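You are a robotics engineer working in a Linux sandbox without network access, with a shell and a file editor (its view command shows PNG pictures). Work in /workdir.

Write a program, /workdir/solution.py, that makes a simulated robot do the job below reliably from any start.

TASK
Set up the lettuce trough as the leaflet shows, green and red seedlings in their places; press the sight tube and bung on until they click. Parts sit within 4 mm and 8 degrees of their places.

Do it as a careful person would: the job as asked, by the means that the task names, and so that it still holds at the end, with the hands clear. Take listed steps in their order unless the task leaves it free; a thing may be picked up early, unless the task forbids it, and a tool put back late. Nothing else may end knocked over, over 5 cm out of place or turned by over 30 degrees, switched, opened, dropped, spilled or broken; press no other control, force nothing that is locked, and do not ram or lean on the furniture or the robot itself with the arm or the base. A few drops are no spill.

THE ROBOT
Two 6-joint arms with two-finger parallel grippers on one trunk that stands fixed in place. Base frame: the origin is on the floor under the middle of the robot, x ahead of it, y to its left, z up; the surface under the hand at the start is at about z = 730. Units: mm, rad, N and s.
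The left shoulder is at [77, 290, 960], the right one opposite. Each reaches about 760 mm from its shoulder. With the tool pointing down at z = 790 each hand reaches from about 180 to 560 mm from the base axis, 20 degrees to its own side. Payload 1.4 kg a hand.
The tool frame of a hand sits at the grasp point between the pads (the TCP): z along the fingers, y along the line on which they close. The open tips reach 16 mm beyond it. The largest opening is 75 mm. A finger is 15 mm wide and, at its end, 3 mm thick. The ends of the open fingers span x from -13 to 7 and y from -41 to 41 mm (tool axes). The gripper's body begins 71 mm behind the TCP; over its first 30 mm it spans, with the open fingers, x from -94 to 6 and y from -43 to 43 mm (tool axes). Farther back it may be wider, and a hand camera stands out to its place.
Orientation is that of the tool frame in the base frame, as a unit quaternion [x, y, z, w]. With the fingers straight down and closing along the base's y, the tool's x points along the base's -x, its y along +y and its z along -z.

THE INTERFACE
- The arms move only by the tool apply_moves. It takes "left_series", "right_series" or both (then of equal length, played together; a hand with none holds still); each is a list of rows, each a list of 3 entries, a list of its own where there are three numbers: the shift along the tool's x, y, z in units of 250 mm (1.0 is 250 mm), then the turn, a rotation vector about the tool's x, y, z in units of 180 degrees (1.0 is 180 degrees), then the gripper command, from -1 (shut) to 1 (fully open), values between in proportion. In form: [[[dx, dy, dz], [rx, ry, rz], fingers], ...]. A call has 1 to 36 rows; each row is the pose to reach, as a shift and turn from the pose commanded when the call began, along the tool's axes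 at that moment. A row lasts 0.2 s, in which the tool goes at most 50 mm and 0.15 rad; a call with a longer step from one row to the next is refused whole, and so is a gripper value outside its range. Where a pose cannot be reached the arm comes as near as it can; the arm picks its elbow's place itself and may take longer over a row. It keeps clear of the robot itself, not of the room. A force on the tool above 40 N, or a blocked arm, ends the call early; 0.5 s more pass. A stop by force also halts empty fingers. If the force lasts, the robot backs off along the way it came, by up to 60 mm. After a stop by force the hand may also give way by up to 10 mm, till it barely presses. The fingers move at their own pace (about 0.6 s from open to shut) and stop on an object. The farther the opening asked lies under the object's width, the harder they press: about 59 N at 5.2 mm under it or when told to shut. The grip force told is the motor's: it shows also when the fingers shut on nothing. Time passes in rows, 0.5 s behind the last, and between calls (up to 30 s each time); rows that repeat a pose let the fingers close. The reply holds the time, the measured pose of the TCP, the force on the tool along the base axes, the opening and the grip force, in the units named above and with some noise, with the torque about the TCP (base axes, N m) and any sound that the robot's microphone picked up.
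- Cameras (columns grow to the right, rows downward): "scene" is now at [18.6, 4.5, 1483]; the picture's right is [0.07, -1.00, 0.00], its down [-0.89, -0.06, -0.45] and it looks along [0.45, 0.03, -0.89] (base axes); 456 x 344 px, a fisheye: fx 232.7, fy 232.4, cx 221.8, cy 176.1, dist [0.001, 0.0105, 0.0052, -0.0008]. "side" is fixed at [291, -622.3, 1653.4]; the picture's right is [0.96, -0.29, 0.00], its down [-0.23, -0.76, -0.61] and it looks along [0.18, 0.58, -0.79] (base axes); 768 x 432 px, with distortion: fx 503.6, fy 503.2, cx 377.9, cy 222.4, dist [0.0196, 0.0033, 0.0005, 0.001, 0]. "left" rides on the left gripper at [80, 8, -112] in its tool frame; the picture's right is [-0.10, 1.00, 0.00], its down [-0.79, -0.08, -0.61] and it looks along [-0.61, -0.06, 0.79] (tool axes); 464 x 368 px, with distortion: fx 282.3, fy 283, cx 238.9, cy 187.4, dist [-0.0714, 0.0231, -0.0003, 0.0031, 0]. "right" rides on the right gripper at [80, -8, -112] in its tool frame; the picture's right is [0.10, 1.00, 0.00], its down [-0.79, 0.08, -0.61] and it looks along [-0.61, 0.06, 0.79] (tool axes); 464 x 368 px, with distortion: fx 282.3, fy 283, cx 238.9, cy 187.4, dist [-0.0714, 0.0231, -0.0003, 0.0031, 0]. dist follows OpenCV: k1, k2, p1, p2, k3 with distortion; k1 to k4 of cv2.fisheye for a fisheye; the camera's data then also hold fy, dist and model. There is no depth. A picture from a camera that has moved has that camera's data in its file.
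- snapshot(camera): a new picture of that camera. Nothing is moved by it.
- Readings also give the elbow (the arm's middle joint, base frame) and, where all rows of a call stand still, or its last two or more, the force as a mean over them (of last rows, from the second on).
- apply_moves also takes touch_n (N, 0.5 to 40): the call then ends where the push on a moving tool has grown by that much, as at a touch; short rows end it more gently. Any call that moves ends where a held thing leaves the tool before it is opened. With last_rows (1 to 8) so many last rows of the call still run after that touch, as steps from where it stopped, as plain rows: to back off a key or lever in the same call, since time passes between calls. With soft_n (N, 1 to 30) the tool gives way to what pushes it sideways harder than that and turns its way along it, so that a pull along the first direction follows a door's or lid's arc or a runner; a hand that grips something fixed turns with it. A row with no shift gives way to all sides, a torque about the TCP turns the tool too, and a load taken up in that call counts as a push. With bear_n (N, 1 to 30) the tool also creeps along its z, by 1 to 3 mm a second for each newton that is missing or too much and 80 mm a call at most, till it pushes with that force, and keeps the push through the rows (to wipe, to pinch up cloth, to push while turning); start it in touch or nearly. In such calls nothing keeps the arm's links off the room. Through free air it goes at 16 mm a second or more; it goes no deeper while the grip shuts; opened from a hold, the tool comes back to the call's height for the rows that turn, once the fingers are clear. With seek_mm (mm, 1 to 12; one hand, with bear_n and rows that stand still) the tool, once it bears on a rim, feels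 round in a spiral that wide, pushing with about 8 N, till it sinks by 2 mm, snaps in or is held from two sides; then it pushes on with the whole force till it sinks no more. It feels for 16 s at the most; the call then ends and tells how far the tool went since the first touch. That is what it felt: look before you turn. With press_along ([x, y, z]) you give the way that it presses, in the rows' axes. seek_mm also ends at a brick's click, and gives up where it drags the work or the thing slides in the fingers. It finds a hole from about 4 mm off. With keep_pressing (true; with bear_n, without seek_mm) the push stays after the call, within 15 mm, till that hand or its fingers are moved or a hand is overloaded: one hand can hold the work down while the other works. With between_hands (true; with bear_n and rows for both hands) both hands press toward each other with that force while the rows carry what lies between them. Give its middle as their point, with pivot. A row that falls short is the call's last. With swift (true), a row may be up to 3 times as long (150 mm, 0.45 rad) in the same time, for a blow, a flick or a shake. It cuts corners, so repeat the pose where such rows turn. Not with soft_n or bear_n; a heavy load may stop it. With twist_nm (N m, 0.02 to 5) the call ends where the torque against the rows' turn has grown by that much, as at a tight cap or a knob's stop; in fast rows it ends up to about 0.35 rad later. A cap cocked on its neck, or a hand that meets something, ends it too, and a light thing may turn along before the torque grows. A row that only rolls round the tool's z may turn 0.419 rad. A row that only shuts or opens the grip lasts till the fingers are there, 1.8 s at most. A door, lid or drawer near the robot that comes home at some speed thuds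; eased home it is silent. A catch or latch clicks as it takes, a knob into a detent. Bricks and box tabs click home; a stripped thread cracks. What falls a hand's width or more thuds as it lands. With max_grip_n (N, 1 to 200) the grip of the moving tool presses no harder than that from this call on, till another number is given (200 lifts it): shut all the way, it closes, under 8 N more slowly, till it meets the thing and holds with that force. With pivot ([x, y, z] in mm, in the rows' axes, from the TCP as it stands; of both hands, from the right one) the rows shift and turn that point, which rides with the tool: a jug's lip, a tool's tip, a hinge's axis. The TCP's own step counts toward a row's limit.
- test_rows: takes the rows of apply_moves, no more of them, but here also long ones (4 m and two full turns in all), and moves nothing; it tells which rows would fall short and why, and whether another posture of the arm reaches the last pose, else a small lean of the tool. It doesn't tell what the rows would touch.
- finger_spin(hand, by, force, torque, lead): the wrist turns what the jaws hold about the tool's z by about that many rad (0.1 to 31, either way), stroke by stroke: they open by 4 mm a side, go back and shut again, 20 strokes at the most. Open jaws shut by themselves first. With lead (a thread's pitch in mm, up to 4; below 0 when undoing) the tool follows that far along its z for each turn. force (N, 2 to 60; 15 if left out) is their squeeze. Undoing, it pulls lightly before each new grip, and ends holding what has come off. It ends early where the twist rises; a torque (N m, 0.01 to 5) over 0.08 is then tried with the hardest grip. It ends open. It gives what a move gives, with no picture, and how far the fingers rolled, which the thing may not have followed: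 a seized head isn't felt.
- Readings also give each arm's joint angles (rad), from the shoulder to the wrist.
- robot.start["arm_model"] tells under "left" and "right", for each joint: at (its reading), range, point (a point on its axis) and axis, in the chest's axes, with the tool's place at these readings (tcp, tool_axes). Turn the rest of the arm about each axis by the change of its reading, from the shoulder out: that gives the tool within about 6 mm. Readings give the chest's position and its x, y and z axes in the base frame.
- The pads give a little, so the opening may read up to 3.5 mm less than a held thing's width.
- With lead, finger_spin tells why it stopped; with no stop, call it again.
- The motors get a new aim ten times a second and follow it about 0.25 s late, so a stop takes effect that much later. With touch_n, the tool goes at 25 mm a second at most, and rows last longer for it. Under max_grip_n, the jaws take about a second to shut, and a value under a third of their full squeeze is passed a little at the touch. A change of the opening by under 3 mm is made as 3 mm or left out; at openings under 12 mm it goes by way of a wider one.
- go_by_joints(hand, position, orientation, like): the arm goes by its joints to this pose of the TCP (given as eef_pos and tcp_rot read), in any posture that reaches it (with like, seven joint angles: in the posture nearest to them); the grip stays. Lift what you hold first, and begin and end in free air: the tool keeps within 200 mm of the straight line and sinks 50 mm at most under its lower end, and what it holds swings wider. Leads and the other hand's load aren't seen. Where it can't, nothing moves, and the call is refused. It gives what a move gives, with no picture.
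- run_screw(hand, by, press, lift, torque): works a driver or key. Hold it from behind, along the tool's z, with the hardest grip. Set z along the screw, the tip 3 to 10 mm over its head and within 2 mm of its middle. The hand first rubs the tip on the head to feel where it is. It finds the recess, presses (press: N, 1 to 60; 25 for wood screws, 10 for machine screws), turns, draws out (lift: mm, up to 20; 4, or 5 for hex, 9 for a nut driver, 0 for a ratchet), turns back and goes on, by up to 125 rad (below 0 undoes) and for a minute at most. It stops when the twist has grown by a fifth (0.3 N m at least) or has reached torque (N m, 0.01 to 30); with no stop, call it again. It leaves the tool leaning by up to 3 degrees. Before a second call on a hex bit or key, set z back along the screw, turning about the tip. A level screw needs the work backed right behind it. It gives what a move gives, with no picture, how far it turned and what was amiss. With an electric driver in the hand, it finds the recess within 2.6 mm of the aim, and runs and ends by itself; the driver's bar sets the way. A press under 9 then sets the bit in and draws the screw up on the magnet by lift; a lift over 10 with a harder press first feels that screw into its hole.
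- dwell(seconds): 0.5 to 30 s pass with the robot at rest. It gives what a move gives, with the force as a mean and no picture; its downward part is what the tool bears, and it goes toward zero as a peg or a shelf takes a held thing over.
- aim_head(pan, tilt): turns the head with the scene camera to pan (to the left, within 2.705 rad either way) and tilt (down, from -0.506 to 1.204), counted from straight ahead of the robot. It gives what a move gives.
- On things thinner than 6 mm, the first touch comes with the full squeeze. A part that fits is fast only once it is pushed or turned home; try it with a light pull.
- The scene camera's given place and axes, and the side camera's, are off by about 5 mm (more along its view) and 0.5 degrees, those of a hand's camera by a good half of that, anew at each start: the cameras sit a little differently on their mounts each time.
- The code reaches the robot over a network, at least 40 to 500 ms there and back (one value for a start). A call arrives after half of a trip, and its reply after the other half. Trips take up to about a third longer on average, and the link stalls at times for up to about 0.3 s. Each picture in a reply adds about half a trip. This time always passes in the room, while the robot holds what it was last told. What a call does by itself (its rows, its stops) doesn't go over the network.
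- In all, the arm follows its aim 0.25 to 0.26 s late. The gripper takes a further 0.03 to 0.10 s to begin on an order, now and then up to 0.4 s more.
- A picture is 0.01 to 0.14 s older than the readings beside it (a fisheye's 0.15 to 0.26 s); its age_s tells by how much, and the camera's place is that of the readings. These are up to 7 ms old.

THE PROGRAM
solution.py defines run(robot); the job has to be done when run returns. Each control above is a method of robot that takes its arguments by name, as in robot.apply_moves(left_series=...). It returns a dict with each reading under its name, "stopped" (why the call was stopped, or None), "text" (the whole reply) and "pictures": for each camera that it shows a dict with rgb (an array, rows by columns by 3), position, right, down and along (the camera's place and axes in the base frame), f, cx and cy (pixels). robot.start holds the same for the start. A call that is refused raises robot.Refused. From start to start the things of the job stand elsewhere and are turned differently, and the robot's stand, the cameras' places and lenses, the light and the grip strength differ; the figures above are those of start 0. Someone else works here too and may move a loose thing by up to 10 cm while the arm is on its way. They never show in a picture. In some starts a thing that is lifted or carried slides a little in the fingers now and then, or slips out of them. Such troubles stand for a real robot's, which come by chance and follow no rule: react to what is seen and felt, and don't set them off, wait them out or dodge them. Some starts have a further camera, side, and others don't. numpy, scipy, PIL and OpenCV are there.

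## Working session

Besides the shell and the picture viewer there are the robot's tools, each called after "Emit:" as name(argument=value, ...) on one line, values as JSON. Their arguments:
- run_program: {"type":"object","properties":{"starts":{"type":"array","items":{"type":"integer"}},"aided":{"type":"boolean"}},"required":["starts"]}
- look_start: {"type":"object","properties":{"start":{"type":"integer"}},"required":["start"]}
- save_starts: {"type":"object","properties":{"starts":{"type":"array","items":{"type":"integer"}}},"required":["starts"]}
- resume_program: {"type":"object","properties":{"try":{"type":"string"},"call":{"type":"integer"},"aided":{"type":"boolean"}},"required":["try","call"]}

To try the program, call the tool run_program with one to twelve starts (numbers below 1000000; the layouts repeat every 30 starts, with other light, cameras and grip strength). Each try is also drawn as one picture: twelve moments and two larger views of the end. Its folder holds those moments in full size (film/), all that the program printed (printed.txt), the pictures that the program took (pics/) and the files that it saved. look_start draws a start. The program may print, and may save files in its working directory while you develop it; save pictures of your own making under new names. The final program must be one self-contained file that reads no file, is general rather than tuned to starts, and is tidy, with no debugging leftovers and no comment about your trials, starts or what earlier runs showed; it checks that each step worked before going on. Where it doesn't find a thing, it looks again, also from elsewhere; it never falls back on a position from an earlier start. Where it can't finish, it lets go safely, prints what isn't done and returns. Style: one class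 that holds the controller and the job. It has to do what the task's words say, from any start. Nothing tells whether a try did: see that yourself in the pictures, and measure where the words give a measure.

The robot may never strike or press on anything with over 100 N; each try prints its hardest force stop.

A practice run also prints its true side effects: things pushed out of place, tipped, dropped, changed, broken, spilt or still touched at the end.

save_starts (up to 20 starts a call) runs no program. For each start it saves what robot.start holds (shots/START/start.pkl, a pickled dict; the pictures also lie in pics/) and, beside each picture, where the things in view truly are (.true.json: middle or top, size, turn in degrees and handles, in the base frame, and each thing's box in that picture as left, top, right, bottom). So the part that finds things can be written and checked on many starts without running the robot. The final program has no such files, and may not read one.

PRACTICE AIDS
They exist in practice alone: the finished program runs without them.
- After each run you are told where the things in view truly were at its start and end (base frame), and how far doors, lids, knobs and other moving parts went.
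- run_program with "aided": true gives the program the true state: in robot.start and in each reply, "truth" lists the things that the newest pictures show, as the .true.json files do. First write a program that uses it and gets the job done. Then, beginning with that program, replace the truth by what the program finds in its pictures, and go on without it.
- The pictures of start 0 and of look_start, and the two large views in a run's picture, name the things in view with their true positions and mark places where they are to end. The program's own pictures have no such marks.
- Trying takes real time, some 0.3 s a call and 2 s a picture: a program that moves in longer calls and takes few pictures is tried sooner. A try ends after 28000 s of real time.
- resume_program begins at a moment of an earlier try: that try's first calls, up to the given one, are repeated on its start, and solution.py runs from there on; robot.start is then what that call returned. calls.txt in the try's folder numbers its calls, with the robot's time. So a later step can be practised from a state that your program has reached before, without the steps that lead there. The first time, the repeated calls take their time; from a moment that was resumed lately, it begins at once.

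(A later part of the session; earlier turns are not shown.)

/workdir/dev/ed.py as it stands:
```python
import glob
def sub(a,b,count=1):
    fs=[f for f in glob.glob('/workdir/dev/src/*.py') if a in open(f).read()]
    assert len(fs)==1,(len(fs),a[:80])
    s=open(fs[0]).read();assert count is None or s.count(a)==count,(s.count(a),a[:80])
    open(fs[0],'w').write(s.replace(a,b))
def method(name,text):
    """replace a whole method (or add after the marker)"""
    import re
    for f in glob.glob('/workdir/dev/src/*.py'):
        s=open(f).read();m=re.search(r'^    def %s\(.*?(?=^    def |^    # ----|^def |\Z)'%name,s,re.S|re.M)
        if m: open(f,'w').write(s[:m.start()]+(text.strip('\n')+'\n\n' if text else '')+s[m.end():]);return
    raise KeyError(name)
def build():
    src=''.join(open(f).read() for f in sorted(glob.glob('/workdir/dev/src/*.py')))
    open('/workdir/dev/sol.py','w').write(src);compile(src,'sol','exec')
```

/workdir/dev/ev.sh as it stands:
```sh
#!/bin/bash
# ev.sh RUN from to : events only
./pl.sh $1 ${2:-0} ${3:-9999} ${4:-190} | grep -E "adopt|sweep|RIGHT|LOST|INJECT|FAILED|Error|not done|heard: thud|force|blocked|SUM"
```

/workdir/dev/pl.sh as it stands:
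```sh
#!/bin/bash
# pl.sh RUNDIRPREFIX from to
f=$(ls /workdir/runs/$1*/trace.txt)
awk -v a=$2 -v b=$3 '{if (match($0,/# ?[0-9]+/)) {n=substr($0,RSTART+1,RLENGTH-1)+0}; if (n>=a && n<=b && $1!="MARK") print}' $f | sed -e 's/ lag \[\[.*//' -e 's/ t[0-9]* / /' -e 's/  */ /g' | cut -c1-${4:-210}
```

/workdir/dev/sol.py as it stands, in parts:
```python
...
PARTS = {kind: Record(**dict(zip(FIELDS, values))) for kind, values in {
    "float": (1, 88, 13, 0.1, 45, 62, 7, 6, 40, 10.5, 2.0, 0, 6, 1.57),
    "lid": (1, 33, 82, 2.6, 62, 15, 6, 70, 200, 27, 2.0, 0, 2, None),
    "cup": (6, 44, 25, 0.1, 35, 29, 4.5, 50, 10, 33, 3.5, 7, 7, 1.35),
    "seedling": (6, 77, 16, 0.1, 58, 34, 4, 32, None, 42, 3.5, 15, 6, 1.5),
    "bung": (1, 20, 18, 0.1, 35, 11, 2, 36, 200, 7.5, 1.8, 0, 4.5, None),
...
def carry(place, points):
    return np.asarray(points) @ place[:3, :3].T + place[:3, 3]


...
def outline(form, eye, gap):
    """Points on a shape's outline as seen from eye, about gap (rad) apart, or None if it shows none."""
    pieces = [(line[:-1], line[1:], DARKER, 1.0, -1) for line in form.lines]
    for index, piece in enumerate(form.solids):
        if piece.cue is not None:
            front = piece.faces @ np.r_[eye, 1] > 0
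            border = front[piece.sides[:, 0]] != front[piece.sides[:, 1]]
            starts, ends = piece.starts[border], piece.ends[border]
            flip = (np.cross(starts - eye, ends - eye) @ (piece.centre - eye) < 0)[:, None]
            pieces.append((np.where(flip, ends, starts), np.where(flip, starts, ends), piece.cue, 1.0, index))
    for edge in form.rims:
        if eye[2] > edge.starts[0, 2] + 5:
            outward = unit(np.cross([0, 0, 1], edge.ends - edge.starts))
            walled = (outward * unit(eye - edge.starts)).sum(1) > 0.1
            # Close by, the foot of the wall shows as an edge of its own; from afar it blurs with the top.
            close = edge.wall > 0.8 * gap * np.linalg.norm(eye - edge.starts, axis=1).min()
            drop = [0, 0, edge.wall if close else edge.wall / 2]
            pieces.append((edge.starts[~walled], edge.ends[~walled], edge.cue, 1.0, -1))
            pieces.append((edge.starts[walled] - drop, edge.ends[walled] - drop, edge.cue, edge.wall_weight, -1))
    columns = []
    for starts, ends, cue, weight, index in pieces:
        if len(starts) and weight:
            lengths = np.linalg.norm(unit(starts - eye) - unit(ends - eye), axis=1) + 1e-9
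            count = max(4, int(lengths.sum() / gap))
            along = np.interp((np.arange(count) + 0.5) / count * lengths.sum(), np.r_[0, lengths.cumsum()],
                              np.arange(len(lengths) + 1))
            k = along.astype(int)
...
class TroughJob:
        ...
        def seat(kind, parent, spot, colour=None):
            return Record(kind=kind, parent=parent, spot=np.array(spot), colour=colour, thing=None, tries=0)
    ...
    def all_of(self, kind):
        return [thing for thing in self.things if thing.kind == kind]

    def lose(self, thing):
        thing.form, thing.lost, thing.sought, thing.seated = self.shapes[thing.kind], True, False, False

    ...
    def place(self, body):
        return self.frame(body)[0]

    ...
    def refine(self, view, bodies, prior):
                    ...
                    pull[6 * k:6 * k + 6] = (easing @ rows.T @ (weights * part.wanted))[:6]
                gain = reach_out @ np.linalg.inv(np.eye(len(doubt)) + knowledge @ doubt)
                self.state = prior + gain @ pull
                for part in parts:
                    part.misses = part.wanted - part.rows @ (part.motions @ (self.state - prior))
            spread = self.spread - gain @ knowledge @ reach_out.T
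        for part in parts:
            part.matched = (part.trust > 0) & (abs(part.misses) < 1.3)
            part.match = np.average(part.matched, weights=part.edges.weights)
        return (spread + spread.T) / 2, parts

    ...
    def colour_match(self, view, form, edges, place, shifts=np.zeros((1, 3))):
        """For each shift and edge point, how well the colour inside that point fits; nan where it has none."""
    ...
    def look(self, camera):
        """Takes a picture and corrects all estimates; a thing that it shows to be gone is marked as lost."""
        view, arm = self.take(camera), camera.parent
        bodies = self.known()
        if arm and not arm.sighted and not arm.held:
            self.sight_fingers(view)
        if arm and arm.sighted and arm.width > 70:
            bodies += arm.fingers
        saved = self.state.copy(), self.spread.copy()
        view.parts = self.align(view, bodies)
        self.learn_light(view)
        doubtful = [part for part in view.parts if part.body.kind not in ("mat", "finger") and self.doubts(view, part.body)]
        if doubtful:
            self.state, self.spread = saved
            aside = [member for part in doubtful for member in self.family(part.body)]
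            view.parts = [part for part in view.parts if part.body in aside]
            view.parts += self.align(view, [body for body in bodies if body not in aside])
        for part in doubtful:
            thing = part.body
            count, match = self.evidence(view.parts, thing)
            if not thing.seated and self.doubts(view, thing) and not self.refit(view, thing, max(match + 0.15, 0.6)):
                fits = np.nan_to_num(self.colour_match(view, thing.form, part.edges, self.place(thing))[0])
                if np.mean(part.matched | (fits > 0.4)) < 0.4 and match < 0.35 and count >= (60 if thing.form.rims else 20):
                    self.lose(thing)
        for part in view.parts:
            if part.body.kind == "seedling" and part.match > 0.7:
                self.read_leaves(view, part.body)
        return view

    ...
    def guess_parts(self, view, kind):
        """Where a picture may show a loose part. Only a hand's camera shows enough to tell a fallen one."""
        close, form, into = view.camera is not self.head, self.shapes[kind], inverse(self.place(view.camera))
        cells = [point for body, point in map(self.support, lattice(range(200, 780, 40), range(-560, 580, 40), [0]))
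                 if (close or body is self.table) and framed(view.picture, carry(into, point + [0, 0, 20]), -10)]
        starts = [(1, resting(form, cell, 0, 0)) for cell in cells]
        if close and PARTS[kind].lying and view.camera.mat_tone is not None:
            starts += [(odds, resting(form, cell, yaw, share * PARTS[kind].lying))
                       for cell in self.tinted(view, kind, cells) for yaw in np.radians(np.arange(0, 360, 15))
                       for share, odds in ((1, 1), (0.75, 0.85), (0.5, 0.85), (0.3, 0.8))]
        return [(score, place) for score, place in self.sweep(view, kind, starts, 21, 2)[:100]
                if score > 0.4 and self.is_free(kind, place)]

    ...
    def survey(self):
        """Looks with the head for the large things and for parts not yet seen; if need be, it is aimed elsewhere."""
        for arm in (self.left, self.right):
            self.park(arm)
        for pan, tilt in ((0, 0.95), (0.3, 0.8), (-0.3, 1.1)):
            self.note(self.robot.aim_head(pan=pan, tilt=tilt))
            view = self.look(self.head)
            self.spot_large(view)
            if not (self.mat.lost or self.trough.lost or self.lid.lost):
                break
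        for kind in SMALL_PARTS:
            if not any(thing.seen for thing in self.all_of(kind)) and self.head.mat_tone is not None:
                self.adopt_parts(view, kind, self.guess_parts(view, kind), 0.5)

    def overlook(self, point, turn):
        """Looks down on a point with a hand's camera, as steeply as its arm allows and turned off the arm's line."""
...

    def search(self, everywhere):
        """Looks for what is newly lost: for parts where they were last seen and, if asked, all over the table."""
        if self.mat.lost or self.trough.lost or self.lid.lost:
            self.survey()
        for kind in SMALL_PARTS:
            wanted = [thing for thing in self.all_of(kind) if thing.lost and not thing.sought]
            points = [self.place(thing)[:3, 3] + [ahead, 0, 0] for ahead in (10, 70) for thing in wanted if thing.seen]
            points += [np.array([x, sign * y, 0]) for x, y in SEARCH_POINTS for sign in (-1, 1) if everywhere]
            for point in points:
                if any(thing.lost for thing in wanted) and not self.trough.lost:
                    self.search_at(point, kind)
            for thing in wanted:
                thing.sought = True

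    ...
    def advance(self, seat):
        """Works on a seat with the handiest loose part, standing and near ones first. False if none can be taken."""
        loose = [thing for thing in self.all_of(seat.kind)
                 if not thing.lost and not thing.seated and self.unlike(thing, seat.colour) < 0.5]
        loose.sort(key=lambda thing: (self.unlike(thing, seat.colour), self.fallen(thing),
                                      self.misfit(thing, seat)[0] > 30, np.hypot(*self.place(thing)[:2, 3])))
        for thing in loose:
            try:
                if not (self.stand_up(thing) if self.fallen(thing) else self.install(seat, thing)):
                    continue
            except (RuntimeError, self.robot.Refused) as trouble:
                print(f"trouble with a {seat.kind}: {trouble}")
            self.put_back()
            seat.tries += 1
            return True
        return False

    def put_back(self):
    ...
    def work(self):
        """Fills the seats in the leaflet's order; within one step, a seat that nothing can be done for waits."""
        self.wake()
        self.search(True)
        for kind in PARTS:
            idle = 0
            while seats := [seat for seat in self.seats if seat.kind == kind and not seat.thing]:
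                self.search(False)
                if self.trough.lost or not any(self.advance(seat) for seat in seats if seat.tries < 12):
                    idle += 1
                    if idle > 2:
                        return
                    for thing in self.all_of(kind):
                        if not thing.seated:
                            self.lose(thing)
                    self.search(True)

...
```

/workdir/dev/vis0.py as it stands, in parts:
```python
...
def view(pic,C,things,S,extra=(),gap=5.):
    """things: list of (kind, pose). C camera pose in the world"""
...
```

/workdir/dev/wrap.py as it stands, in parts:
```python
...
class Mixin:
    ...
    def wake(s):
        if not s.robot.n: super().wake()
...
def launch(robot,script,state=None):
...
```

```bash
cd /workdir/dev; for s in 19 21 22 23; do echo == $s; ./ev.sh 047_start$s | grep -v '^#6 adopt' | cut -c1-150; done; df -h /workdir | tail -1; du -sh /workdir/runs
```

```text
== 19
#8 sweep float 6814 106.7s 0.61(647,-201 h0 p0) 0.57(633,-201 h0 p89) 0.47(651,-201 h180 p26) 0.46(660,-200 h14 p89) 0.46(600,-103 h-149 p44)
#10 sweep float 12 0.1s 0.50(645,-200 h0 p0) 0.14(632,-199 h14 p26) 0.11(653,-201 h180 p26) 0.09(602,-107 h-149 p44) 0.08(657,-197 h180 p44)
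#10 adopt float [ 644.9 -200.4 732. ] lean 0 head -0 True ev 38 0.97 votes 0.00 0.00 TRUE tilt 0 err [ 5.9 -7.4 -7. ]
#12 sweep tube 436 2.1s 0.82(699,-286 h150 p89) 0.81(704,-278 h165 p89) 0.78(643,-275 h0 p0) 0.73(631,-280 h14 p89) 0.71(705,-269 h180 p89)
#14 sweep tube 79 0.3s 0.65(643,-276 h0 p0) 0.44(676,-284 h165 p44) 0.42(673,-291 h150 p44) 0.31(676,-269 h-165 p44) 0.30(673,-262 h-149 p44)
#14 adopt tube [ 644.4 -276. 732.5] lean 0 head -0 True ev 20 0.90 votes 0.00 0.00 TRUE tilt 0 err [ 4.4 -8. -7. ]
 # 22 TEXT ['heard: thud']
#22 INJECT float row 6 [ 623.2 -178.9 837.6]
#24 ==== END 0 FAILED
#26 sweep float 6900 76.7s 0.70(701,-205 h165 p44) 0.62(692,-206 h150 p26) 0.52(721,-109 h180 p44) 0.51(698,-208 h150 p44) 0.50(668,-203 h0 p67)
#28 sweep float 13 0.1s 0.29(673,-205 h0 p89) 0.28(674,-199 h-14 p89) 0.22(702,-206 h165 p44) 0.20(701,-206 h180 p44) 0.15(670,-205 h0 p67)
#28 adopt float [ 673. -202.9 747.9] lean 90 head -6 True ev 26 1.00 votes 0.00 0.00 TRUE tilt 90 err [ 4.7 -8.8 -4.1]
#28 RIGHT float [ 673. -202.9 747.9] head -6 None took 0.5
#28 ==== END 0 FAILED no plan
#30 sweep float 8685 64.2s 0.72(698,-201 h-149 p44) 0.59(682,-200 h-105 p26) 0.59(701,-204 h-165 p44) 0.59(683,-200 h-90 p26) 0.58(675,-197 h-45 p44)
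#32 sweep float 51 0.2s 0.23(674,-200 h-14 p89) 0.23(673,-204 h0 p89) 0.20(703,-203 h-165 p44) 0.17(670,-199 h-14 p67) 0.17(702,-201 h-149 p44)
#34 sweep float 6804 55.2s 0.66(701,-205 h165 p44) 0.49(688,-208 h150 p26) 0.48(689,-202 h165 p26) 0.47(699,-203 h180 p44) 0.46(673,-205 h0 p89)
#36 sweep float 12 0.1s 0.28(674,-199 h-14 p89) 0.27(672,-206 h0 p89) 0.19(701,-206 h180 p44) 0.19(702,-206 h165 p44) 0.13(669,-205 h0 p67)
#36 adopt float [ 673. -202.5 747.8] lean 90 head -6 True ev 26 1.00 votes 0.00 0.00 TRUE tilt 90 err [ 4.8 -8.5 -4.1]
#36 RIGHT float [ 673. -202.5 747.8] head -6 None took 0.5
#36 ==== END 0 FAILED no plan
#38 sweep float 8878 69.3s 0.76(698,-201 h-149 p44) 0.61(701,-204 h-165 p44) 0.59(683,-200 h-90 p26) 0.59(682,-200 h-105 p26) 0.58(675,-199 h-45 p44)
#40 sweep float 58 0.2s 0.24(674,-200 h-14 p89) 0.22(673,-204 h0 p89) 0.19(703,-203 h-165 p44) 0.17(702,-201 h-149 p44) 0.16(671,-199 h-14 p67)
#42 sweep float 6900 63.0s 0.67(701,-205 h165 p44) 0.52(699,-203 h180 p44) 0.50(691,-202 h165 p26) 0.48(688,-208 h150 p26) 0.47(704,14 h-149 p44)
#44 sweep float 12 0.1s 0.28(673,-205 h0 p89) 0.27(674,-199 h-14 p89) 0.21(701,-205 h180 p44) 0.21(702,-205 h165 p44) 0.13(669,-204 h0 p67)
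#44 adopt float [ 673. -202.8 747.9] lean 90 head -6 True ev 27 1.00 votes 0.00 0.00 TRUE tilt 90 err [ 4.7 -8.4 -4.1]
#44 RIGHT float [ 673. -202.8 747.9] head -6 None took 0.5
#44 ==== END 0 FAILED no plan
not done: float, lid, cup, cup, cup, cup, cup, cup, red seedling, green seedling, green seedling, red seedling, red seedling, green seedling, bung, tu
SUM lid 184.4/0 float1 128.4/90 cup6 317.0/0 red3 415.0/0 green3 345.2/0 tube1 197.7/0
== 21
#8 sweep tube 1242 20.2s 0.82(635,-261 h0 p0) 0.81(635,-261 h0 p0) 0.73(620,-256 h-14 p67) 0.73(620,-256 h-14 p67) 0.70(625,-259 h-14 p89)
#10 sweep tube 65 0.7s 0.64(636,-262 h0 p0) 0.63(636,-262 h0 p0) 0.32(668,-267 h165 p44) 0.30(620,-256 h-14 p26) 0.30(615,-253 h-14 p44)
#10 adopt tube [ 636.6 -261.6 733.2] lean 0 head -0 True ev 21 0.90 votes 0.00 0.00 TRUE tilt 0 err [10.6 7.4 -6.3]
 # 78 TEXT ['heard: thud']
#78 INJECT cup row 5 [465.9 360.3 871.1]
#80 look left jump [ 0.3 0.6 -0.4] 0.1 cup36:0.14 trou10:0.60 LOST cup 
#80 ==== END 3 FAILED
#82 sweep cup 1355 22.4s 0.89(475,363 h0 p0) 0.76(541,285 h0 p0) 0.76(497,369 h-165 p38) 0.75(494,375 h-149 p38) 0.75(485,382 h-120 p38)
#84 sweep cup 51 0.3s 0.80(475,365 h0 p0) 0.68(496,370 h-165 p38) 0.64(496,364 h180 p38) 0.63(488,365 h180 p23) 0.62(488,368 h-165 p23)
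#84 adopt cup [475.5 364.5 738.5] lean 0 head -0 True ev 41 1.00 votes 0.00 0.00 TRUE tilt 0 err [ 7.5 7.5 -0.5]
#106 INJECT cup row 5 [543.6 283.5 847.1]
#108 look left jump [ 0.3 1.3 -1. ] 0.2 cup60:0.12 LOST cup 
#108 ==== END 4 FAILED
#110 sweep cup 2573 25.2s 0.82(547,285 h0 p0) 0.65(555,267 h119 p38) 0.63(562,371 h-149 p38) 0.63(565,287 h180 p38) 0.63(533,298 h-45 p77)
#112 sweep cup 78 0.4s 0.68(546,285 h0 p0) 0.45(565,283 h180 p38) 0.45(565,283 h180 p38) 0.43(574,284 h180 p58) 0.42(574,284 h180 p58)
#112 adopt cup [547.3 285.2 738.5] lean 0 head -0 True ev 37 1.00 votes 0.00 0.00 TRUE tilt 0 err [ 7.3 8.2 -0.5]
#210 INJECT seedling row 6 [ 537.9 -257. 891.2]
#212 look right jump [0.2 0.3 0. ] 0.1 seed40:0.15 LOST seedling 
#212 ==== END 10 FAILED
#214 sweep seedling 749 3.9s 0.98(537,-183 h0 p0) 0.96(556,-270 h-30 p85) 0.95(535,-335 h0 p0) 0.95(556,-270 h-30 p85) 0.94(558,-264 h-45 p85)
#216 sweep seedling 57 0.2s 0.93(557,-270 h-30 p85) 0.91(557,-270 h-30 p85) 0.87(559,-264 h-45 p85) 0.84(559,-264 h-45 p85) 0.82(600,-297 h150 p85)
#216 adopt seedling [ 557.2 -267.3 751.2] lean 86 head -36 True ev 26 1.00 votes 0.06 0.35 TRUE tilt 86 err [12.1 6.9 -1.3]
#257 INJECT seedling row 3 [ 540. -182.5 853.4]
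#259 look right jump [0.2 0.2 0.3] 0.2 seed34:0.09 cup7:0.14 LOST seedling 
#259 ==== END 12 FAILED
#261 sweep seedling 692 4.4s 0.99(541,-181 h0 p0) 0.99(541,-181 h0 p0) 0.99(541,-181 h0 p0) 0.99(541,-181 h0 p0) 0.90(529,-177 h-14 p85)
#263 sweep seedling 67 0.2s 0.97(541,-182 h0 p0) 0.97(541,-182 h0 p0) 0.97(541,-182 h0 p0) 0.97(541,-182 h0 p0) 0.46(535,-183 h14 p25)
#263 adopt seedling [ 542.4 -182.4 738.2] lean 0 head -0 True ev 21 1.00 votes 0.68 0.00 TRUE tilt 0 err [10.4 7.6 -0.3]
#278 RIGHT seedling [ 557. -267.1 751.1] head -36 pick [ 584.3 -287.3 760.8] yaw -36 tilt 44 put [ 452.5 -264.7 761.4] yaw 64 tilt 45 lean 86 took 2.8
#293 ==== END 13 FAILED
#293 RIGHT seedling [ 437.9 -295.2 751.4] head 64 pick [ 457.3 -254.7 763.4] yaw 64 tilt -24 put [ 441.3 -270.2 783.8] yaw 4 tilt 62 lean 0 took 0.1
#306 ==== END 13 FAILED
 # 332 TEXT ['heard: thud']
#332 INJECT bung row 7 [609.8 316.8 896.9]
#334 look left jump [ 0.6 0.6 -0. ] 0.3 bung23:0.00 LOST bung 
#334 ==== END 14 FAILED
#336 sweep bung 79 0.4s 0.99(615,319 h0 p0) 0.94(619,319 h0 p0) 0.09(621,301 h0 p0) 0.08(621,301 h0 p0) 0.06(613,339 h0 p0)
#338 sweep bung 2 0.0s 0.96(616,318 h0 p0) 0.91(617,319 h0 p0)
#338 adopt bung [615.8 317.9 738. ] lean 0 head -0 True ev 25 1.00 votes 0.00 0.00 
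SUM lid 0.0/0 float1 1.2/0 cup6 1.5/0 red3 3.2/0 green3 1.7/0 tube1 1.1/0
== 22
#8 sweep tube 1150 17.9s 0.83(645,-269 h0 p0) 0.77(630,-264 h-14 p67) 0.70(635,-265 h-14 p89) 0.62(713,-298 h150 p89) 0.61(628,-269 h0 p44)
#10 sweep tube 38 0.4s 0.70(645,-269 h0 p0) 0.29(629,-272 h14 p44) 0.28(626,-266 h0 p44) 0.24(625,-260 h-14 p44) 0.19(628,-252 h-30 p44)
#10 adopt tube [ 646.4 -268.5 732.5] lean 0 head -0 True ev 20 0.95 votes 0.00 0.00 TRUE tilt 0 err [ 7.4 4.5 -7. ]
 # 191 TEXT ['heard: thud']
#191 INJECT seedling row 7 [ 546.6 -268.3 889.1]
#193 look right jump [-0.1 -0.8 0.6] 0.2 seed38:0.08 LOST seedling 
#193 ==== END 10 FAILED
#195 sweep seedling 937 7.8s 0.99(551,-271 h0 p0) 0.93(541,-197 h0 p0) 0.83(536,-277 h29 p85) 0.82(543,-193 h0 p0) 0.81(549,-345 h0 p0)
#197 sweep seedling 52 0.3s 0.96(552,-271 h0 p0) 0.47(552,-266 h-165 p25) 0.38(542,-271 h0 p25) 0.37(543,-273 h14 p25) 0.37(554,-267 h180 p25)
#197 adopt seedling [ 550.2 -269.7 738.5] lean 0 head -0 True ev 20 1.00 votes 0.01 0.66 TRUE tilt 0 err [7.2 4.3 0. ]
#266 INJECT bung row 4 [630.4 312.8 885.3]
#268 look left jump [ 0.6 -0.4 -0.5] 0.1 bung27:0.00 LOST bung 
#268 ==== END 14 FAILED
#270 sweep bung 119 0.5s 0.97(637,311 h0 p0) 0.23(641,301 h0 p0) 0.12(621,315 h0 p0) 0.08(659,309 h0 p0) 0.07(579,-43 h0 p0)
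#272 sweep bung 1 0.0s 0.96(635,312 h0 p0)
#272 adopt bung [636.1 311.7 738.6] lean 0 head -0 True ev 25 1.00 votes 0.00 0.00 
 # 289 TEXT ['heard: snap', 'stopped in row 4 (left hand): the arm was blocked; the commanded pose is now the measured one']
SUM lid 1.4/0 float1 0.5/0 cup6 1.3/0 red3 1.7/0 green3 2.0/0 tube1 1.1/0
== 23
#8 sweep float 6905 109.5s 0.72(661,-197 h0 p0) 0.64(663,-197 h0 p0) 0.64(649,-197 h0 p89) 0.62(646,-197 h0 p67) 0.61(645,-197 h0 p89)
#10 sweep float 16 0.1s 0.57(662,-197 h0 p0) 0.51(662,-197 h0 p0) 0.09(649,-198 h0 p89) 0.09(649,-198 h0 p89) 0.08(644,-194 h0 p67)
#10 adopt float [ 662. -196.8 734.6] lean 0 head -0 True ev 37 0.95 votes 0.00 0.00 TRUE tilt 0 err [17. 8.2 -4.4]
#12 sweep tube 534 2.2s 0.79(726,-272 h165 p89) 0.79(719,-282 h150 p89) 0.79(661,-273 h0 p0) 0.76(649,-276 h14 p89) 0.71(661,-271 h0 p0)
#14 sweep tube 53 0.2s 0.58(661,-271 h0 p0) 0.54(661,-271 h0 p0) 0.51(694,-280 h165 p44) 0.46(692,-287 h150 p44) 0.30(693,-273 h180 p44)
#14 adopt tube [ 661.8 -271.9 736.1] lean 0 head -0 True ev 19 0.95 votes 0.00 0.00 TRUE tilt 0 err [16.8 8.1 -3.4]
#130 INJECT cup row 5 [561.7 348. 872.6]
#132 look left jump [ 1. -0.2 -1.1] 0.1 cup53:0.21 LOST cup 
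#132 ==== END 6 FAILED
#134 sweep cup 3597 33.6s 0.76(565,347 h0 p0) 0.72(561,423 h0 p0) 0.68(545,351 h-14 p77) 0.67(545,351 h-14 p77) 0.66(574,438 h-135 p38)
#136 sweep cup 50 0.3s 0.64(565,347 h0 p0) 0.41(591,347 h180 p58) 0.40(584,345 h180 p38) 0.39(547,337 h29 p77) 0.39(547,337 h29 p77)
#136 adopt cup [565.4 347.8 740.2] lean 0 head -0 True ev 38 1.00 votes 0.00 0.00 TRUE tilt 0 err [17.4 9.8 1.2]
 # 158 TEXT ['heard: thud']
#158 INJECT cup row 7 [561.6 381.7 850.2]
#160 look left jump [ 0.1 -0. -0.1] 0.2 cup55:0.16 LOST cup 
#160 ==== END 7 FAILED
#162 sweep cup 848 9.0s 0.84(563,423 h0 p0) 0.82(563,421 h0 p0) 0.66(594,425 h180 p77) 0.65(549,407 h45 p77) 0.65(547,411 h29 p77)
#164 sweep cup 100 0.6s 0.65(562,423 h0 p0) 0.63(562,423 h0 p0) 0.38(545,415 h29 p77) 0.38(593,421 h180 p77) 0.38(586,431 h-165 p58)
#164 adopt cup [562.7 423.2 740.2] lean 0 head -0 True ev 39 0.97 votes 0.00 0.00 TRUE tilt 0 err [16.7 9.2 1.2]
#170 ==== END 7 FAILED
#172 sweep cup 2417 28.9s 0.71(513,385 h0 p0) 0.63(533,380 h165 p38) 0.63(517,364 h105 p38) 0.61(533,387 h180 p38) 0.59(536,392 h-149 p77)
#174 sweep cup 100 0.5s 0.65(512,385 h0 p0) 0.55(533,384 h180 p38) 0.50(533,379 h165 p38) 0.49(526,388 h-165 p23) 0.49(525,384 h180 p23)
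#174 adopt cup [512.7 385.1 740.3] lean 0 head -0 True ev 37 1.00 votes 0.00 0.00 TRUE tilt 0 err [16.7 9.1 1.3]
#217 INJECT seedling row 4 [ 488.2 -271.5 876.6]
#219 look right jump [-0.3 0.7 0. ] 0.1 seed31:0.16 LOST seedling 
#219 ==== END 9 FAILED
#221 sweep seedling 1067 5.3s 0.96(491,-293 h-14 p85) 0.96(493,-293 h-14 p85) 0.86(550,-201 h29 p85) 0.86(549,-274 h14 p85) 0.85(554,-205 h45 p85)
#223 sweep seedling 32 0.1s 0.94(492,-293 h-14 p85) 0.93(492,-293 h-14 p85) 0.65(496,-289 h-30 p42) 0.65(542,-307 h165 p85) 0.65(493,-293 h-14 p64)
#223 adopt seedling [ 493.4 -291.6 753.2] lean 86 head -19 True ev 29 1.00 votes 0.02 0.62 TRUE tilt 86 err [17.7 8.8 1. ]
#266 INJECT seedling row 3 [ 488.6 -346.8 864.8]
#268 look right jump [ 0. -0.6 -0.1] 0.2 seed36:0.14 LOST seedling 
#268 ==== END 11 FAILED
#270 sweep seedling 489 3.0s 0.97(513,-351 h-14 p85) 0.97(513,-351 h-14 p85) 0.90(550,-203 h29 p85) 0.86(563,-195 h0 p0) 0.86(562,-364 h165 p85)
#272 sweep seedling 60 0.2s 0.94(510,-351 h-14 p85) 0.94(510,-351 h-14 p85) 0.79(563,-365 h165 p85) 0.73(512,-353 h-14 p64) 0.65(514,-353 h-14 p42)
#272 adopt seedling [ 512.1 -350.6 753.4] lean 86 head -17 True ev 29 1.00 votes 0.50 0.00 TRUE tilt 86 err [17.9 8.3 1.1]
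#287 RIGHT seedling [ 512.2 -350.6 753.4] head -17 None took 0.2
#287 ==== END 12 FAILED no plan
#287 RIGHT seedling [ 493.2 -291.8 753.2] head -19 pick [ 525.3 -303. 762.8] yaw -19 tilt 44 put [ 478.6 -236.3 763.3] yaw -51 tilt 45 lean 86 took 2.
#300 ==== END 13 FAILED
#300 RIGHT seedling [ 512.2 -350.5 753.4] head -17 pick [ 544.7 -360.5 762.9] yaw -17 tilt 44 put [ 362.7 -277.5 754.3] yaw 63 tilt 45 lean 86 took 2.
#313 ==== END 12 FAILED
#313 RIGHT seedling [ 347.6 -307.8 744.3] head 63 pick [ 368. -267. 756.] yaw 63 tilt -28 put [ 353.2 -287.1 777.5] yaw 33 tilt 58 lean 0 took 0.1
#326 ==== END 12 FAILED
#341 RIGHT seedling [ 459.3 -208.2 752.8] head -51 pick [ 487.7 -243.1 764.8] yaw -51 tilt -24 put [ 466.6 -282.7 786. ] yaw 2 tilt 62 lean 0 took 0.1
#354 ==== END 13 FAILED
#401 INJECT tube row 3 [ 664.7 -274.6 849.4]
#403 ==== END 15 FAILED
#405 sweep tube 406 1.7s 0.55(643,-224 h-59 p89) 0.54(645,-222 h-59 p89) 0.53(662,-264 h105 p89) 0.53(664,-263 h119 p89) 0.46(649,-219 h-75 p89)
#407 sweep tube 8 0.0s 0.44(661,-266 h105 p89) 0.33(667,-262 h119 p89) 0.31(648,-223 h-75 p89) 0.30(648,-223 h-75 p89) 0.30(648,-223 h-75 p89)
#407 adopt tube [ 662. -265. 752.4] lean 90 head 110 True ev 16 0.94 votes 0.00 0.00 TRUE tilt 90 err [15.5 9.2 1.4]
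#407 RIGHT tube [ 662. -265. 752.4] head 110 None took 0.3
#407 ==== END 15 FAILED no plan
#409 sweep tube 1136 4.6s 0.84(660,-266 h105 p89) 0.64(666,-261 h119 p89) 0.63(649,-223 h-75 p89) 0.60(649,-221 h-90 p67) 0.59(649,-265 h90 p89)
#411 sweep tube 16 0.1s 0.55(662,-264 h105 p89) 0.35(665,-262 h119 p89) 0.34(650,-220 h-75 p89) 0.29(642,-224 h-59 p89) 0.23(652,-266 h90 p89)
#411 adopt tube [ 662.9 -264.3 752.4] lean 90 head 110 True ev 14 0.79 votes 0.00 0.00 TRUE tilt 90 err [16.1 9.8 1.5]
#411 RIGHT tube [ 662.9 -264.3 752.4] head 110 None took 0.3
#411 ==== END 15 FAILED no plan
#413 sweep tube 410 1.7s 0.62(662,-264 h105 p89) 0.59(643,-224 h-59 p89) 0.56(643,-224 h-59 p89) 0.51(651,-219 h-75 p89) 0.51(651,-219 h-75 p89)
#415 sweep tube 7 0.0s 0.53(661,-266 h105 p89) 0.36(643,-227 h-59 p89) 0.36(649,-223 h-75 p89) 0.36(649,-223 h-75 p89) 0.34(643,-227 h-59 p89)
#415 adopt tube [ 662. -264.8 752.5] lean 90 head 109 True ev 15 0.93 votes 0.00 0.00 TRUE tilt 90 err [15.7 9.4 1.4]
#415 RIGHT tube [ 662. -264.8 752.5] head 109 None took 0.3
#415 ==== END 15 FAILED no plan
not done: tube
SUM lid 1.0/0 float1 1.0/0 cup6 1.0/0 red3 2.0/0 green3 1.0/0 tube1 221.4/90
/dev/vda        252G  7.5G   74G  10% /
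5.9G	/workdir/runs
```

```bash
cd /workdir/dev; cp -r src bak/src_047; cat > /tmp/e.py <<'E'
import sys;sys.path.insert(0,'/workdir/dev')
from ed import *
sub('''    for edge in form.rims:
        if eye[2] > edge.starts[0, 2] + 5:''','''    for index, edge in enumerate(form.rims, len(form.solids)):
        if eye[2] > edge.starts[0, 2] + 5:''')
sub("edge.cue, 1.0, -1))","edge.cue, 1.0, index))")
sub("edge.cue, edge.wall_weight, -1))","edge.cue, edge.wall_weight, index))")
sub("DARKER, 1.0, -1) for line","DARKER, 1.0, 0) for line")
sub('''            part.match = np.average(part.matched, weights=part.edges.weights)
''','''            # A hole counts as much as a long side, which would also fit if the thing were shifted along it.
            sizes = np.bincount(part.edges.pieces)[part.edges.pieces]
            part.match = np.average(part.matched, weights=part.edges.weights / np.maximum(sizes, 15))
''')
sub('''                fits = np.nan_to_num(self.colour_match(view, thing.form, part.edges, self.place(thing))[0])
                if np.mean(part.matched | (fits > 0.4)) < 0.4 and match < 0.35 and count >= (60 if thing.form.rims else 20):
                    self.lose(thing)
''','''                fits = np.nan_to_num(self.colour_match(view, thing.form, part.edges, self.place(thing))[0])
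                absent = match < 0.35 and count >= 20 and np.mean(part.matched | (fits > 0.4)) < 0.4
                if (match < 0.45 and count >= 60) if thing.form.rims else absent:
                    self.lose(thing)
''')
sub('''        if close and PARTS[kind].lying and view.camera.mat_tone is not None:''','''        if close and PARTS[kind].lying and view.camera.mat_tone is not None and self.has_seen(kind):''')
sub('''            if not any(thing.seen for thing in self.all_of(kind)) and self.head.mat_tone is not None:''','''            if not self.has_seen(kind) and self.head.mat_tone is not None:''')
sub('''    def lose(self, thing):''','''    def has_seen(self, kind):
        return any(thing.seen for thing in self.all_of(kind))

    def lose(self, thing):''')
sub('''    def search(self, everywhere):''','''    def calibrate(self):
        """Shows each hand's camera many things at once, so that a moved thing isn't taken for an error of the arm."""
        for arm in (self.left, self.right):
            self.spread[arm.joint_errors[0], arm.joint_errors[0]] += 0.02 ** 2
            for ahead, turn in ((0, -0.3), (70, 0.1)):
                if not self.trough.lost:
                    self.overlook(carry(self.place(self.trough), [ahead, arm.sign * 190, 0]), arm.sign * turn)

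    def search(self, everywhere):''')
sub('''        self.wake()
        self.search(True)
''','''        self.wake()
        self.survey()
        self.calibrate()
        self.search(True)
''')
sub('''            seat.tries += 1
            return True''','''            seat.tries += 1
            if not seat.thing and seat.tries % 4 == 0:
                self.calibrate()
            return True''')
build()
E
python3 /tmp/e.py
cat > /workdir/solution.py <<'E'
import sys
sys.path.insert(0,'/workdir/dev')
from wrap import *
def script(j):
    j.seats=j.seats[:2]
    j.run()
def run(robot): launch(robot,script)
E
grep -n "part.match<.8\|p.match<.8" wrap.py | cut -c1-80
```

```text
36:        s.say('look',camera.name,'jump',(b1-b0)[:3,3],'%.1f'%np.degrees(apart
```

Emit:
run_program(starts=[20,24,12,25,26,27], aided=true)

```text
start 20: the program ran to its end; ended at 157 s after 75 calls; force stops 0; side effects: none; picture: runs/048_start20/film.png
truly, at the start (base frame, mm): lettuce trough middle [488.0, 30.0, 773.0], turned -90.0 degrees; level float middle [645.0, -205.0, 783.0], turned -90.0 degrees; trough lid middle [662.0, 30.0, 755.0], turned -90.0 degrees; net cup middle [465.0, 265.0, 761.0], turned -90.0 degrees; green lettuce seedling middle [465.0, -280.0, 777.0], turned -90.0 degrees; net cup middle [465.0, 340.0, 761.0], turned -90.0 degrees; red lettuce seedling middle [465.0, -205.0, 777.0], turned -40.0 degrees; net cup middle [465.0, 415.0, 761.0], turned -90.0 degrees; green lettuce seedling middle [545.0, -280.0, 777.0], turned 10.0 degrees; net cup middle [545.0, 265.0, 761.0], turned -90.0 degrees; red lettuce seedling middle [465.0, -355.0, 777.0], turned 60.0 degrees; net cup middle [545.0, 340.0, 761.0], turned -90.0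 degrees; green lettuce seedling middle [545.0, -355.0, 777.0], turned 110.0 degrees; net cup middle [545.0, 415.0, 761.0], turned -90.0 degrees; red lettuce seedling middle [545.0, -205.0, 777.0], turned 160.0 degrees; sight tube middle [645.0, -280.0, 762.0], turned -90.0 degrees
truly, at the end (base frame, mm): lettuce trough middle [488.0, 30.0, 773.0], turned -90.0 degrees; level float middle [517.0, -89.0, 787.0], turned -76.0 degrees; trough lid middle [489.0, 30.0, 816.0], turned -90.0 degrees; net cup middle [465.0, 265.0, 761.0], turned -90.0 degrees; green lettuce seedling middle [465.0, -280.0, 777.0], turned -90.0 degrees; net cup middle [465.0, 340.0, 761.0], turned -90.0 degrees; red lettuce seedling middle [465.0, -205.0, 777.0], turned -40.0 degrees; net cup middle [465.0, 415.0, 761.0], turned -90.0 degrees; green lettuce seedling middle [545.0, -280.0, 777.0], turned 10.0 degrees; net cup middle [545.0, 265.0, 761.0], turned -90.0 degrees; red lettuce seedling middle [465.0, -355.0, 777.0], turned 60.0 degrees; net cup middle [545.0, 340.0, 761.0], turned -90.0 degrees; green lettuce seedling middle [545.0, -355.0, 777.0], turned 110.0 degrees; net cup middle [545.0, 415.0, 761.0], turned -90.0 degrees; red lettuce seedling middle [545.0, -205.0, 777.0], turned 160.0 degrees; sight tube middle [645.0, -280.0, 762.0], turned -90.0 degrees
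SUM lid 1.0/0 float1 2.2/0 cup6 280.2/0 red3 346.2/0 green3 353.9/0 tube1 240.7/0
 real 176 sim 156 calls 75

start 24: the program ran to its end; ended at 136 s after 58 calls; force stops 0; side effects: none; picture: runs/048_start24/film.png
truly, at the start (base frame, mm): lettuce trough middle [481.0, 40.0, 773.0], turned -90.0 degrees; level float middle [639.0, -195.0, 783.0], turned -90.0 degrees; trough lid middle [655.0, 40.0, 755.0], turned -90.0 degrees; net cup middle [458.0, 275.0, 761.0], turned -90.0 degrees; green lettuce seedling middle [459.0, -270.0, 777.0], turned -90.0 degrees; net cup middle [458.0, 350.0, 761.0], turned -90.0 degrees; red lettuce seedling middle [459.0, -195.0, 777.0], turned -40.0 degrees; net cup middle [458.0, 425.0, 761.0], turned -90.0 degrees; green lettuce seedling middle [539.0, -270.0, 777.0], turned 10.0 degrees; net cup middle [538.0, 275.0, 761.0], turned -90.0 degrees; red lettuce seedling middle [459.0, -345.0, 777.0], turned 60.0 degrees; net cup middle [538.0, 350.0, 761.0], turned -90.0 degrees; green lettuce seedling middle [539.0, -345.0, 777.0], turned 110.0 degrees; net cup middle [538.0, 425.0, 761.0], turned -90.0 degrees; red lettuce seedling middle [539.0, -195.0, 777.0], turned 160.0 degrees; sight tube middle [639.0, -270.0, 762.0], turned -90.0 degrees
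truly, at the end (base frame, mm): lettuce trough middle [481.0, 40.0, 773.0], turned -90.0 degrees; level float middle [511.0, -79.0, 787.0], turned -74.0 degrees; trough lid middle [481.0, 40.0, 816.0], turned -90.0 degrees; net cup middle [458.0, 275.0, 761.0], turned -90.0 degrees; green lettuce seedling middle [459.0, -270.0, 777.0], turned -90.0 degrees; net cup middle [458.0, 350.0, 761.0], turned -90.0 degrees; red lettuce seedling middle [459.0, -195.0, 777.0], turned -40.0 degrees; net cup middle [458.0, 425.0, 761.0], turned -90.0 degrees; green lettuce seedling middle [539.0, -270.0, 777.0], turned 10.0 degrees; net cup middle [538.0, 275.0, 761.0], turned -90.0 degrees; red lettuce seedling middle [459.0, -345.0, 777.0], turned 60.0 degrees; net cup middle [538.0, 350.0, 761.0], turned -90.0 degrees; green lettuce seedling middle [539.0, -345.0, 777.0], turned 110.0 degrees; net cup middle [538.0, 425.0, 761.0], turned -90.0 degrees; red lettuce seedling middle [539.0, -195.0, 777.0], turned 160.0 degrees; sight tube middle [639.0, -270.0, 762.0], turned -90.0 degrees
SUM lid 0.0/0 float1 1.0/0 cup6 280.2/0 red3 345.8/0 green3 354.5/0 tube1 241.7/0
 real 176 sim 135 calls 58

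start 12: the program ran to its end; ended at 159 s after 72 calls; force stops 0; side effects: none; picture: runs/048_start12/film.png
truly, at the start (base frame, mm): lettuce trough middle [484.0, 43.0, 773.0], turned -90.0 degrees; level float middle [642.0, -191.0, 783.0], turned -90.0 degrees; trough lid middle [658.0, 44.0, 755.0], turned -90.0 degrees; net cup middle [459.0, 278.0, 761.0], turned -90.0 degrees; green lettuce seedling middle [463.0, -267.0, 777.0], turned -90.0 degrees; net cup middle [459.0, 353.0, 761.0], turned -90.0 degrees; red lettuce seedling middle [462.0, -192.0, 777.0], turned -40.0 degrees; net cup middle [458.0, 428.0, 761.0], turned -90.0 degrees; green lettuce seedling middle [543.0, -267.0, 777.0], turned 10.0 degrees; net cup middle [539.0, 278.0, 761.0], turned -90.0 degrees; red lettuce seedling middle [463.0, -342.0, 777.0], turned 60.0 degrees; net cup middle [539.0, 353.0, 761.0], turned -90.0 degrees; green lettuce seedling middle [543.0, -342.0, 777.0], turned 110.0 degrees; net cup middle [538.0, 428.0, 761.0], turned -90.0 degrees; red lettuce seedling middle [542.0, -192.0, 777.0], turned 160.0 degrees; sight tube middle [643.0, -266.0, 762.0], turned -90.0 degrees
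truly, at the end (base frame, mm): lettuce trough middle [483.0, 43.0, 773.0], turned -90.0 degrees; level float middle [515.0, -75.0, 787.0], turned -75.0 degrees; trough lid middle [482.0, 44.0, 816.0], turned -90.0 degrees; net cup middle [459.0, 278.0, 761.0], turned -90.0 degrees; green lettuce seedling middle [463.0, -267.0, 777.0], turned -90.0 degrees; net cup middle [459.0, 353.0, 761.0], turned -90.0 degrees; red lettuce seedling middle [462.0, -192.0, 777.0], turned -40.0 degrees; net cup middle [458.0, 428.0, 761.0], turned -90.0 degrees; green lettuce seedling middle [543.0, -267.0, 777.0], turned 10.0 degrees; net cup middle [539.0, 278.0, 761.0], turned -90.0 degrees; red lettuce seedling middle [463.0, -342.0, 777.0], turned 60.0 degrees; net cup middle [539.0, 353.0, 761.0], turned -90.0 degrees; green lettuce seedling middle [543.0, -342.0, 777.0], turned 110.0 degrees; net cup middle [538.0, 428.0, 761.0], turned -90.0 degrees; red lettuce seedling middle [542.0, -192.0, 777.0], turned 160.0 degrees; sight tube middle [643.0, -266.0, 762.0], turned -90.0 degrees
SUM lid 1.4/0 float1 3.2/0 cup6 279.2/0 red3 346.3/0 green3 356.3/0 tube1 243.3/0
 real 186 sim 159 calls 72

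start 25: the program ran to its end; ended at 151 s after 69 calls; force stops 0; side effects: none; picture: runs/048_start25/film.png
truly, at the start (base frame, mm): lettuce trough middle [476.0, 37.0, 773.0], turned -89.0 degrees; level float middle [637.0, -195.0, 783.0], turned -89.0 degrees; trough lid middle [650.0, 40.0, 755.0], turned -89.0 degrees; net cup middle [450.0, 272.0, 761.0], turned -89.0 degrees; green lettuce seedling middle [458.0, -273.0, 777.0], turned -89.0 degrees; net cup middle [448.0, 347.0, 761.0], turned -89.0 degrees; red lettuce seedling middle [457.0, -198.0, 777.0], turned -39.0 degrees; net cup middle [447.0, 422.0, 761.0], turned -89.0 degrees; green lettuce seedling middle [538.0, -272.0, 777.0], turned 11.0 degrees; net cup middle [530.0, 273.0, 761.0], turned -89.0 degrees; red lettuce seedling middle [460.0, -348.0, 777.0], turned 61.0 degrees; net cup middle [528.0, 348.0, 761.0], turned -89.0 degrees; green lettuce seedling middle [540.0, -347.0, 777.0], turned 111.0 degrees; net cup middle [527.0, 423.0, 761.0], turned -89.0 degrees; red lettuce seedling middle [537.0, -197.0, 777.0], turned 161.0 degrees; sight tube middle [638.0, -270.0, 762.0], turned -89.0 degrees
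truly, at the end (base frame, mm): lettuce trough middle [476.0, 37.0, 773.0], turned -89.0 degrees; level float middle [507.0, -80.0, 787.0], turned -74.0 degrees; trough lid middle [475.0, 38.0, 816.0], turned -89.0 degrees; net cup middle [450.0, 272.0, 761.0], turned -89.0 degrees; green lettuce seedling middle [458.0, -273.0, 777.0], turned -89.0 degrees; net cup middle [448.0, 347.0, 761.0], turned -89.0 degrees; red lettuce seedling middle [457.0, -198.0, 777.0], turned -39.0 degrees; net cup middle [447.0, 422.0, 761.0], turned -89.0 degrees; green lettuce seedling middle [538.0, -272.0, 777.0], turned 11.0 degrees; net cup middle [530.0, 273.0, 761.0], turned -89.0 degrees; red lettuce seedling middle [460.0, -348.0, 777.0], turned 61.0 degrees; net cup middle [528.0, 348.0, 761.0], turned -89.0 degrees; green lettuce seedling middle [540.0, -347.0, 777.0], turned 111.0 degrees; net cup middle [527.0, 423.0, 761.0], turned -89.0 degrees; red lettuce seedling middle [537.0, -197.0, 777.0], turned 161.0 degrees; sight tube middle [638.0, -270.0, 762.0], turned -89.0 degrees
SUM lid 1.4/0 float1 0.5/0 cup6 279.8/0 red3 346.5/0 green3 355.6/0 tube1 242.2/0
 real 187 sim 150 calls 69

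start 26: the program ran to its end; ended at 153 s after 75 calls; force stops 0; side effects: none; picture: runs/048_start26/film.png
truly, at the start (base frame, mm): lettuce trough middle [475.0, 35.0, 773.0], turned -89.0 degrees; level float middle [634.0, -199.0, 783.0], turned -89.0 degrees; trough lid middle [649.0, 37.0, 755.0], turned -89.0 degrees; net cup middle [449.0, 269.0, 761.0], turned -89.0 degrees; green lettuce seedling middle [455.0, -276.0, 777.0], turned -89.0 degrees; net cup middle [448.0, 344.0, 761.0], turned -89.0 degrees; red lettuce seedling middle [454.0, -201.0, 777.0], turned -39.0 degrees; net cup middle [447.0, 419.0, 761.0], turned -89.0 degrees; green lettuce seedling middle [535.0, -275.0, 777.0], turned 11.0 degrees; net cup middle [529.0, 270.0, 761.0], turned -89.0 degrees; red lettuce seedling middle [456.0, -351.0, 777.0], turned 61.0 degrees; net cup middle [528.0, 345.0, 761.0], turned -89.0 degrees; green lettuce seedling middle [536.0, -350.0, 777.0], turned 111.0 degrees; net cup middle [527.0, 420.0, 761.0], turned -89.0 degrees; red lettuce seedling middle [534.0, -200.0, 777.0], turned 161.0 degrees; sight tube middle [635.0, -274.0, 762.0], turned -89.0 degrees
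truly, at the end (base frame, mm): lettuce trough middle [475.0, 35.0, 773.0], turned -89.0 degrees; level float middle [507.0, -82.0, 787.0], turned -75.0 degrees; trough lid middle [476.0, 34.0, 816.0], turned -89.0 degrees; net cup middle [449.0, 269.0, 761.0], turned -89.0 degrees; green lettuce seedling middle [455.0, -276.0, 777.0], turned -89.0 degrees; net cup middle [448.0, 344.0, 761.0], turned -89.0 degrees; red lettuce seedling middle [454.0, -201.0, 777.0], turned -39.0 degrees; net cup middle [447.0, 419.0, 761.0], turned -89.0 degrees; green lettuce seedling middle [535.0, -275.0, 777.0], turned 11.0 degrees; net cup middle [529.0, 270.0, 761.0], turned -89.0 degrees; red lettuce seedling middle [456.0, -351.0, 777.0], turned 61.0 degrees; net cup middle [528.0, 345.0, 761.0], turned -89.0 degrees; green lettuce seedling middle [536.0, -350.0, 777.0], turned 111.0 degrees; net cup middle [527.0, 420.0, 761.0], turned -89.0 degrees; red lettuce seedling middle [534.0, -200.0, 777.0], turned 161.0 degrees; sight tube middle [635.0, -274.0, 762.0], turned -89.0 degrees
SUM lid 1.4/0 float1 1.8/0 cup6 280.7/0 red3 346.4/0 green3 353.1/0 tube1 240.0/0
 real 174 sim 152 calls 75

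start 27: the program ran to its end; ended at 150 s after 75 calls; force stops 0; side effects: none; picture: runs/048_start27/film.png
truly, at the start (base frame, mm): lettuce trough middle [488.0, 30.0, 773.0], turned -90.0 degrees; level float middle [645.0, -205.0, 783.0], turned -90.0 degrees; trough lid middle [662.0, 30.0, 755.0], turned -90.0 degrees; net cup middle [465.0, 265.0, 761.0], turned -90.0 degrees; green lettuce seedling middle [465.0, -280.0, 777.0], turned -90.0 degrees; net cup middle [465.0, 340.0, 761.0], turned -90.0 degrees; red lettuce seedling middle [465.0, -205.0, 777.0], turned -40.0 degrees; net cup middle [465.0, 415.0, 761.0], turned -90.0 degrees; green lettuce seedling middle [545.0, -280.0, 777.0], turned 10.0 degrees; net cup middle [545.0, 265.0, 761.0], turned -90.0 degrees; red lettuce seedling middle [465.0, -355.0, 777.0], turned 60.0 degrees; net cup middle [545.0, 340.0, 761.0], turned -90.0 degrees; green lettuce seedling middle [545.0, -355.0, 777.0], turned 110.0 degrees; net cup middle [545.0, 415.0, 761.0], turned -90.0 degrees; red lettuce seedling middle [545.0, -205.0, 777.0], turned 160.0 degrees; sight tube middle [645.0, -280.0, 762.0], turned -90.0 degrees
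truly, at the end (base frame, mm): lettuce trough middle [487.0, 30.0, 773.0], turned -90.0 degrees; level float middle [518.0, -88.0, 787.0], turned -75.0 degrees; trough lid middle [486.0, 31.0, 816.0], turned -90.0 degrees; net cup middle [465.0, 265.0, 761.0], turned -90.0 degrees; green lettuce seedling middle [465.0, -280.0, 777.0], turned -90.0 degrees; net cup middle [465.0, 340.0, 761.0], turned -90.0 degrees; red lettuce seedling middle [465.0, -205.0, 777.0], turned -40.0 degrees; net cup middle [465.0, 415.0, 761.0], turned -90.0 degrees; green lettuce seedling middle [545.0, -280.0, 777.0], turned 10.0 degrees; net cup middle [545.0, 265.0, 761.0], turned -90.0 degrees; red lettuce seedling middle [465.0, -355.0, 777.0], turned 60.0 degrees; net cup middle [545.0, 340.0, 761.0], turned -90.0 degrees; green lettuce seedling middle [545.0, -355.0, 777.0], turned 110.0 degrees; net cup middle [545.0, 415.0, 761.0], turned -90.0 degrees; red lettuce seedling middle [545.0, -205.0, 777.0], turned 160.0 degrees; sight tube middle [645.0, -280.0, 762.0], turned -90.0 degrees
SUM lid 1.4/0 float1 2.2/0 cup6 279.4/0 red3 346.6/0 green3 355.7/0 tube1 243.1/0
 real 180 sim 150 calls 75
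```

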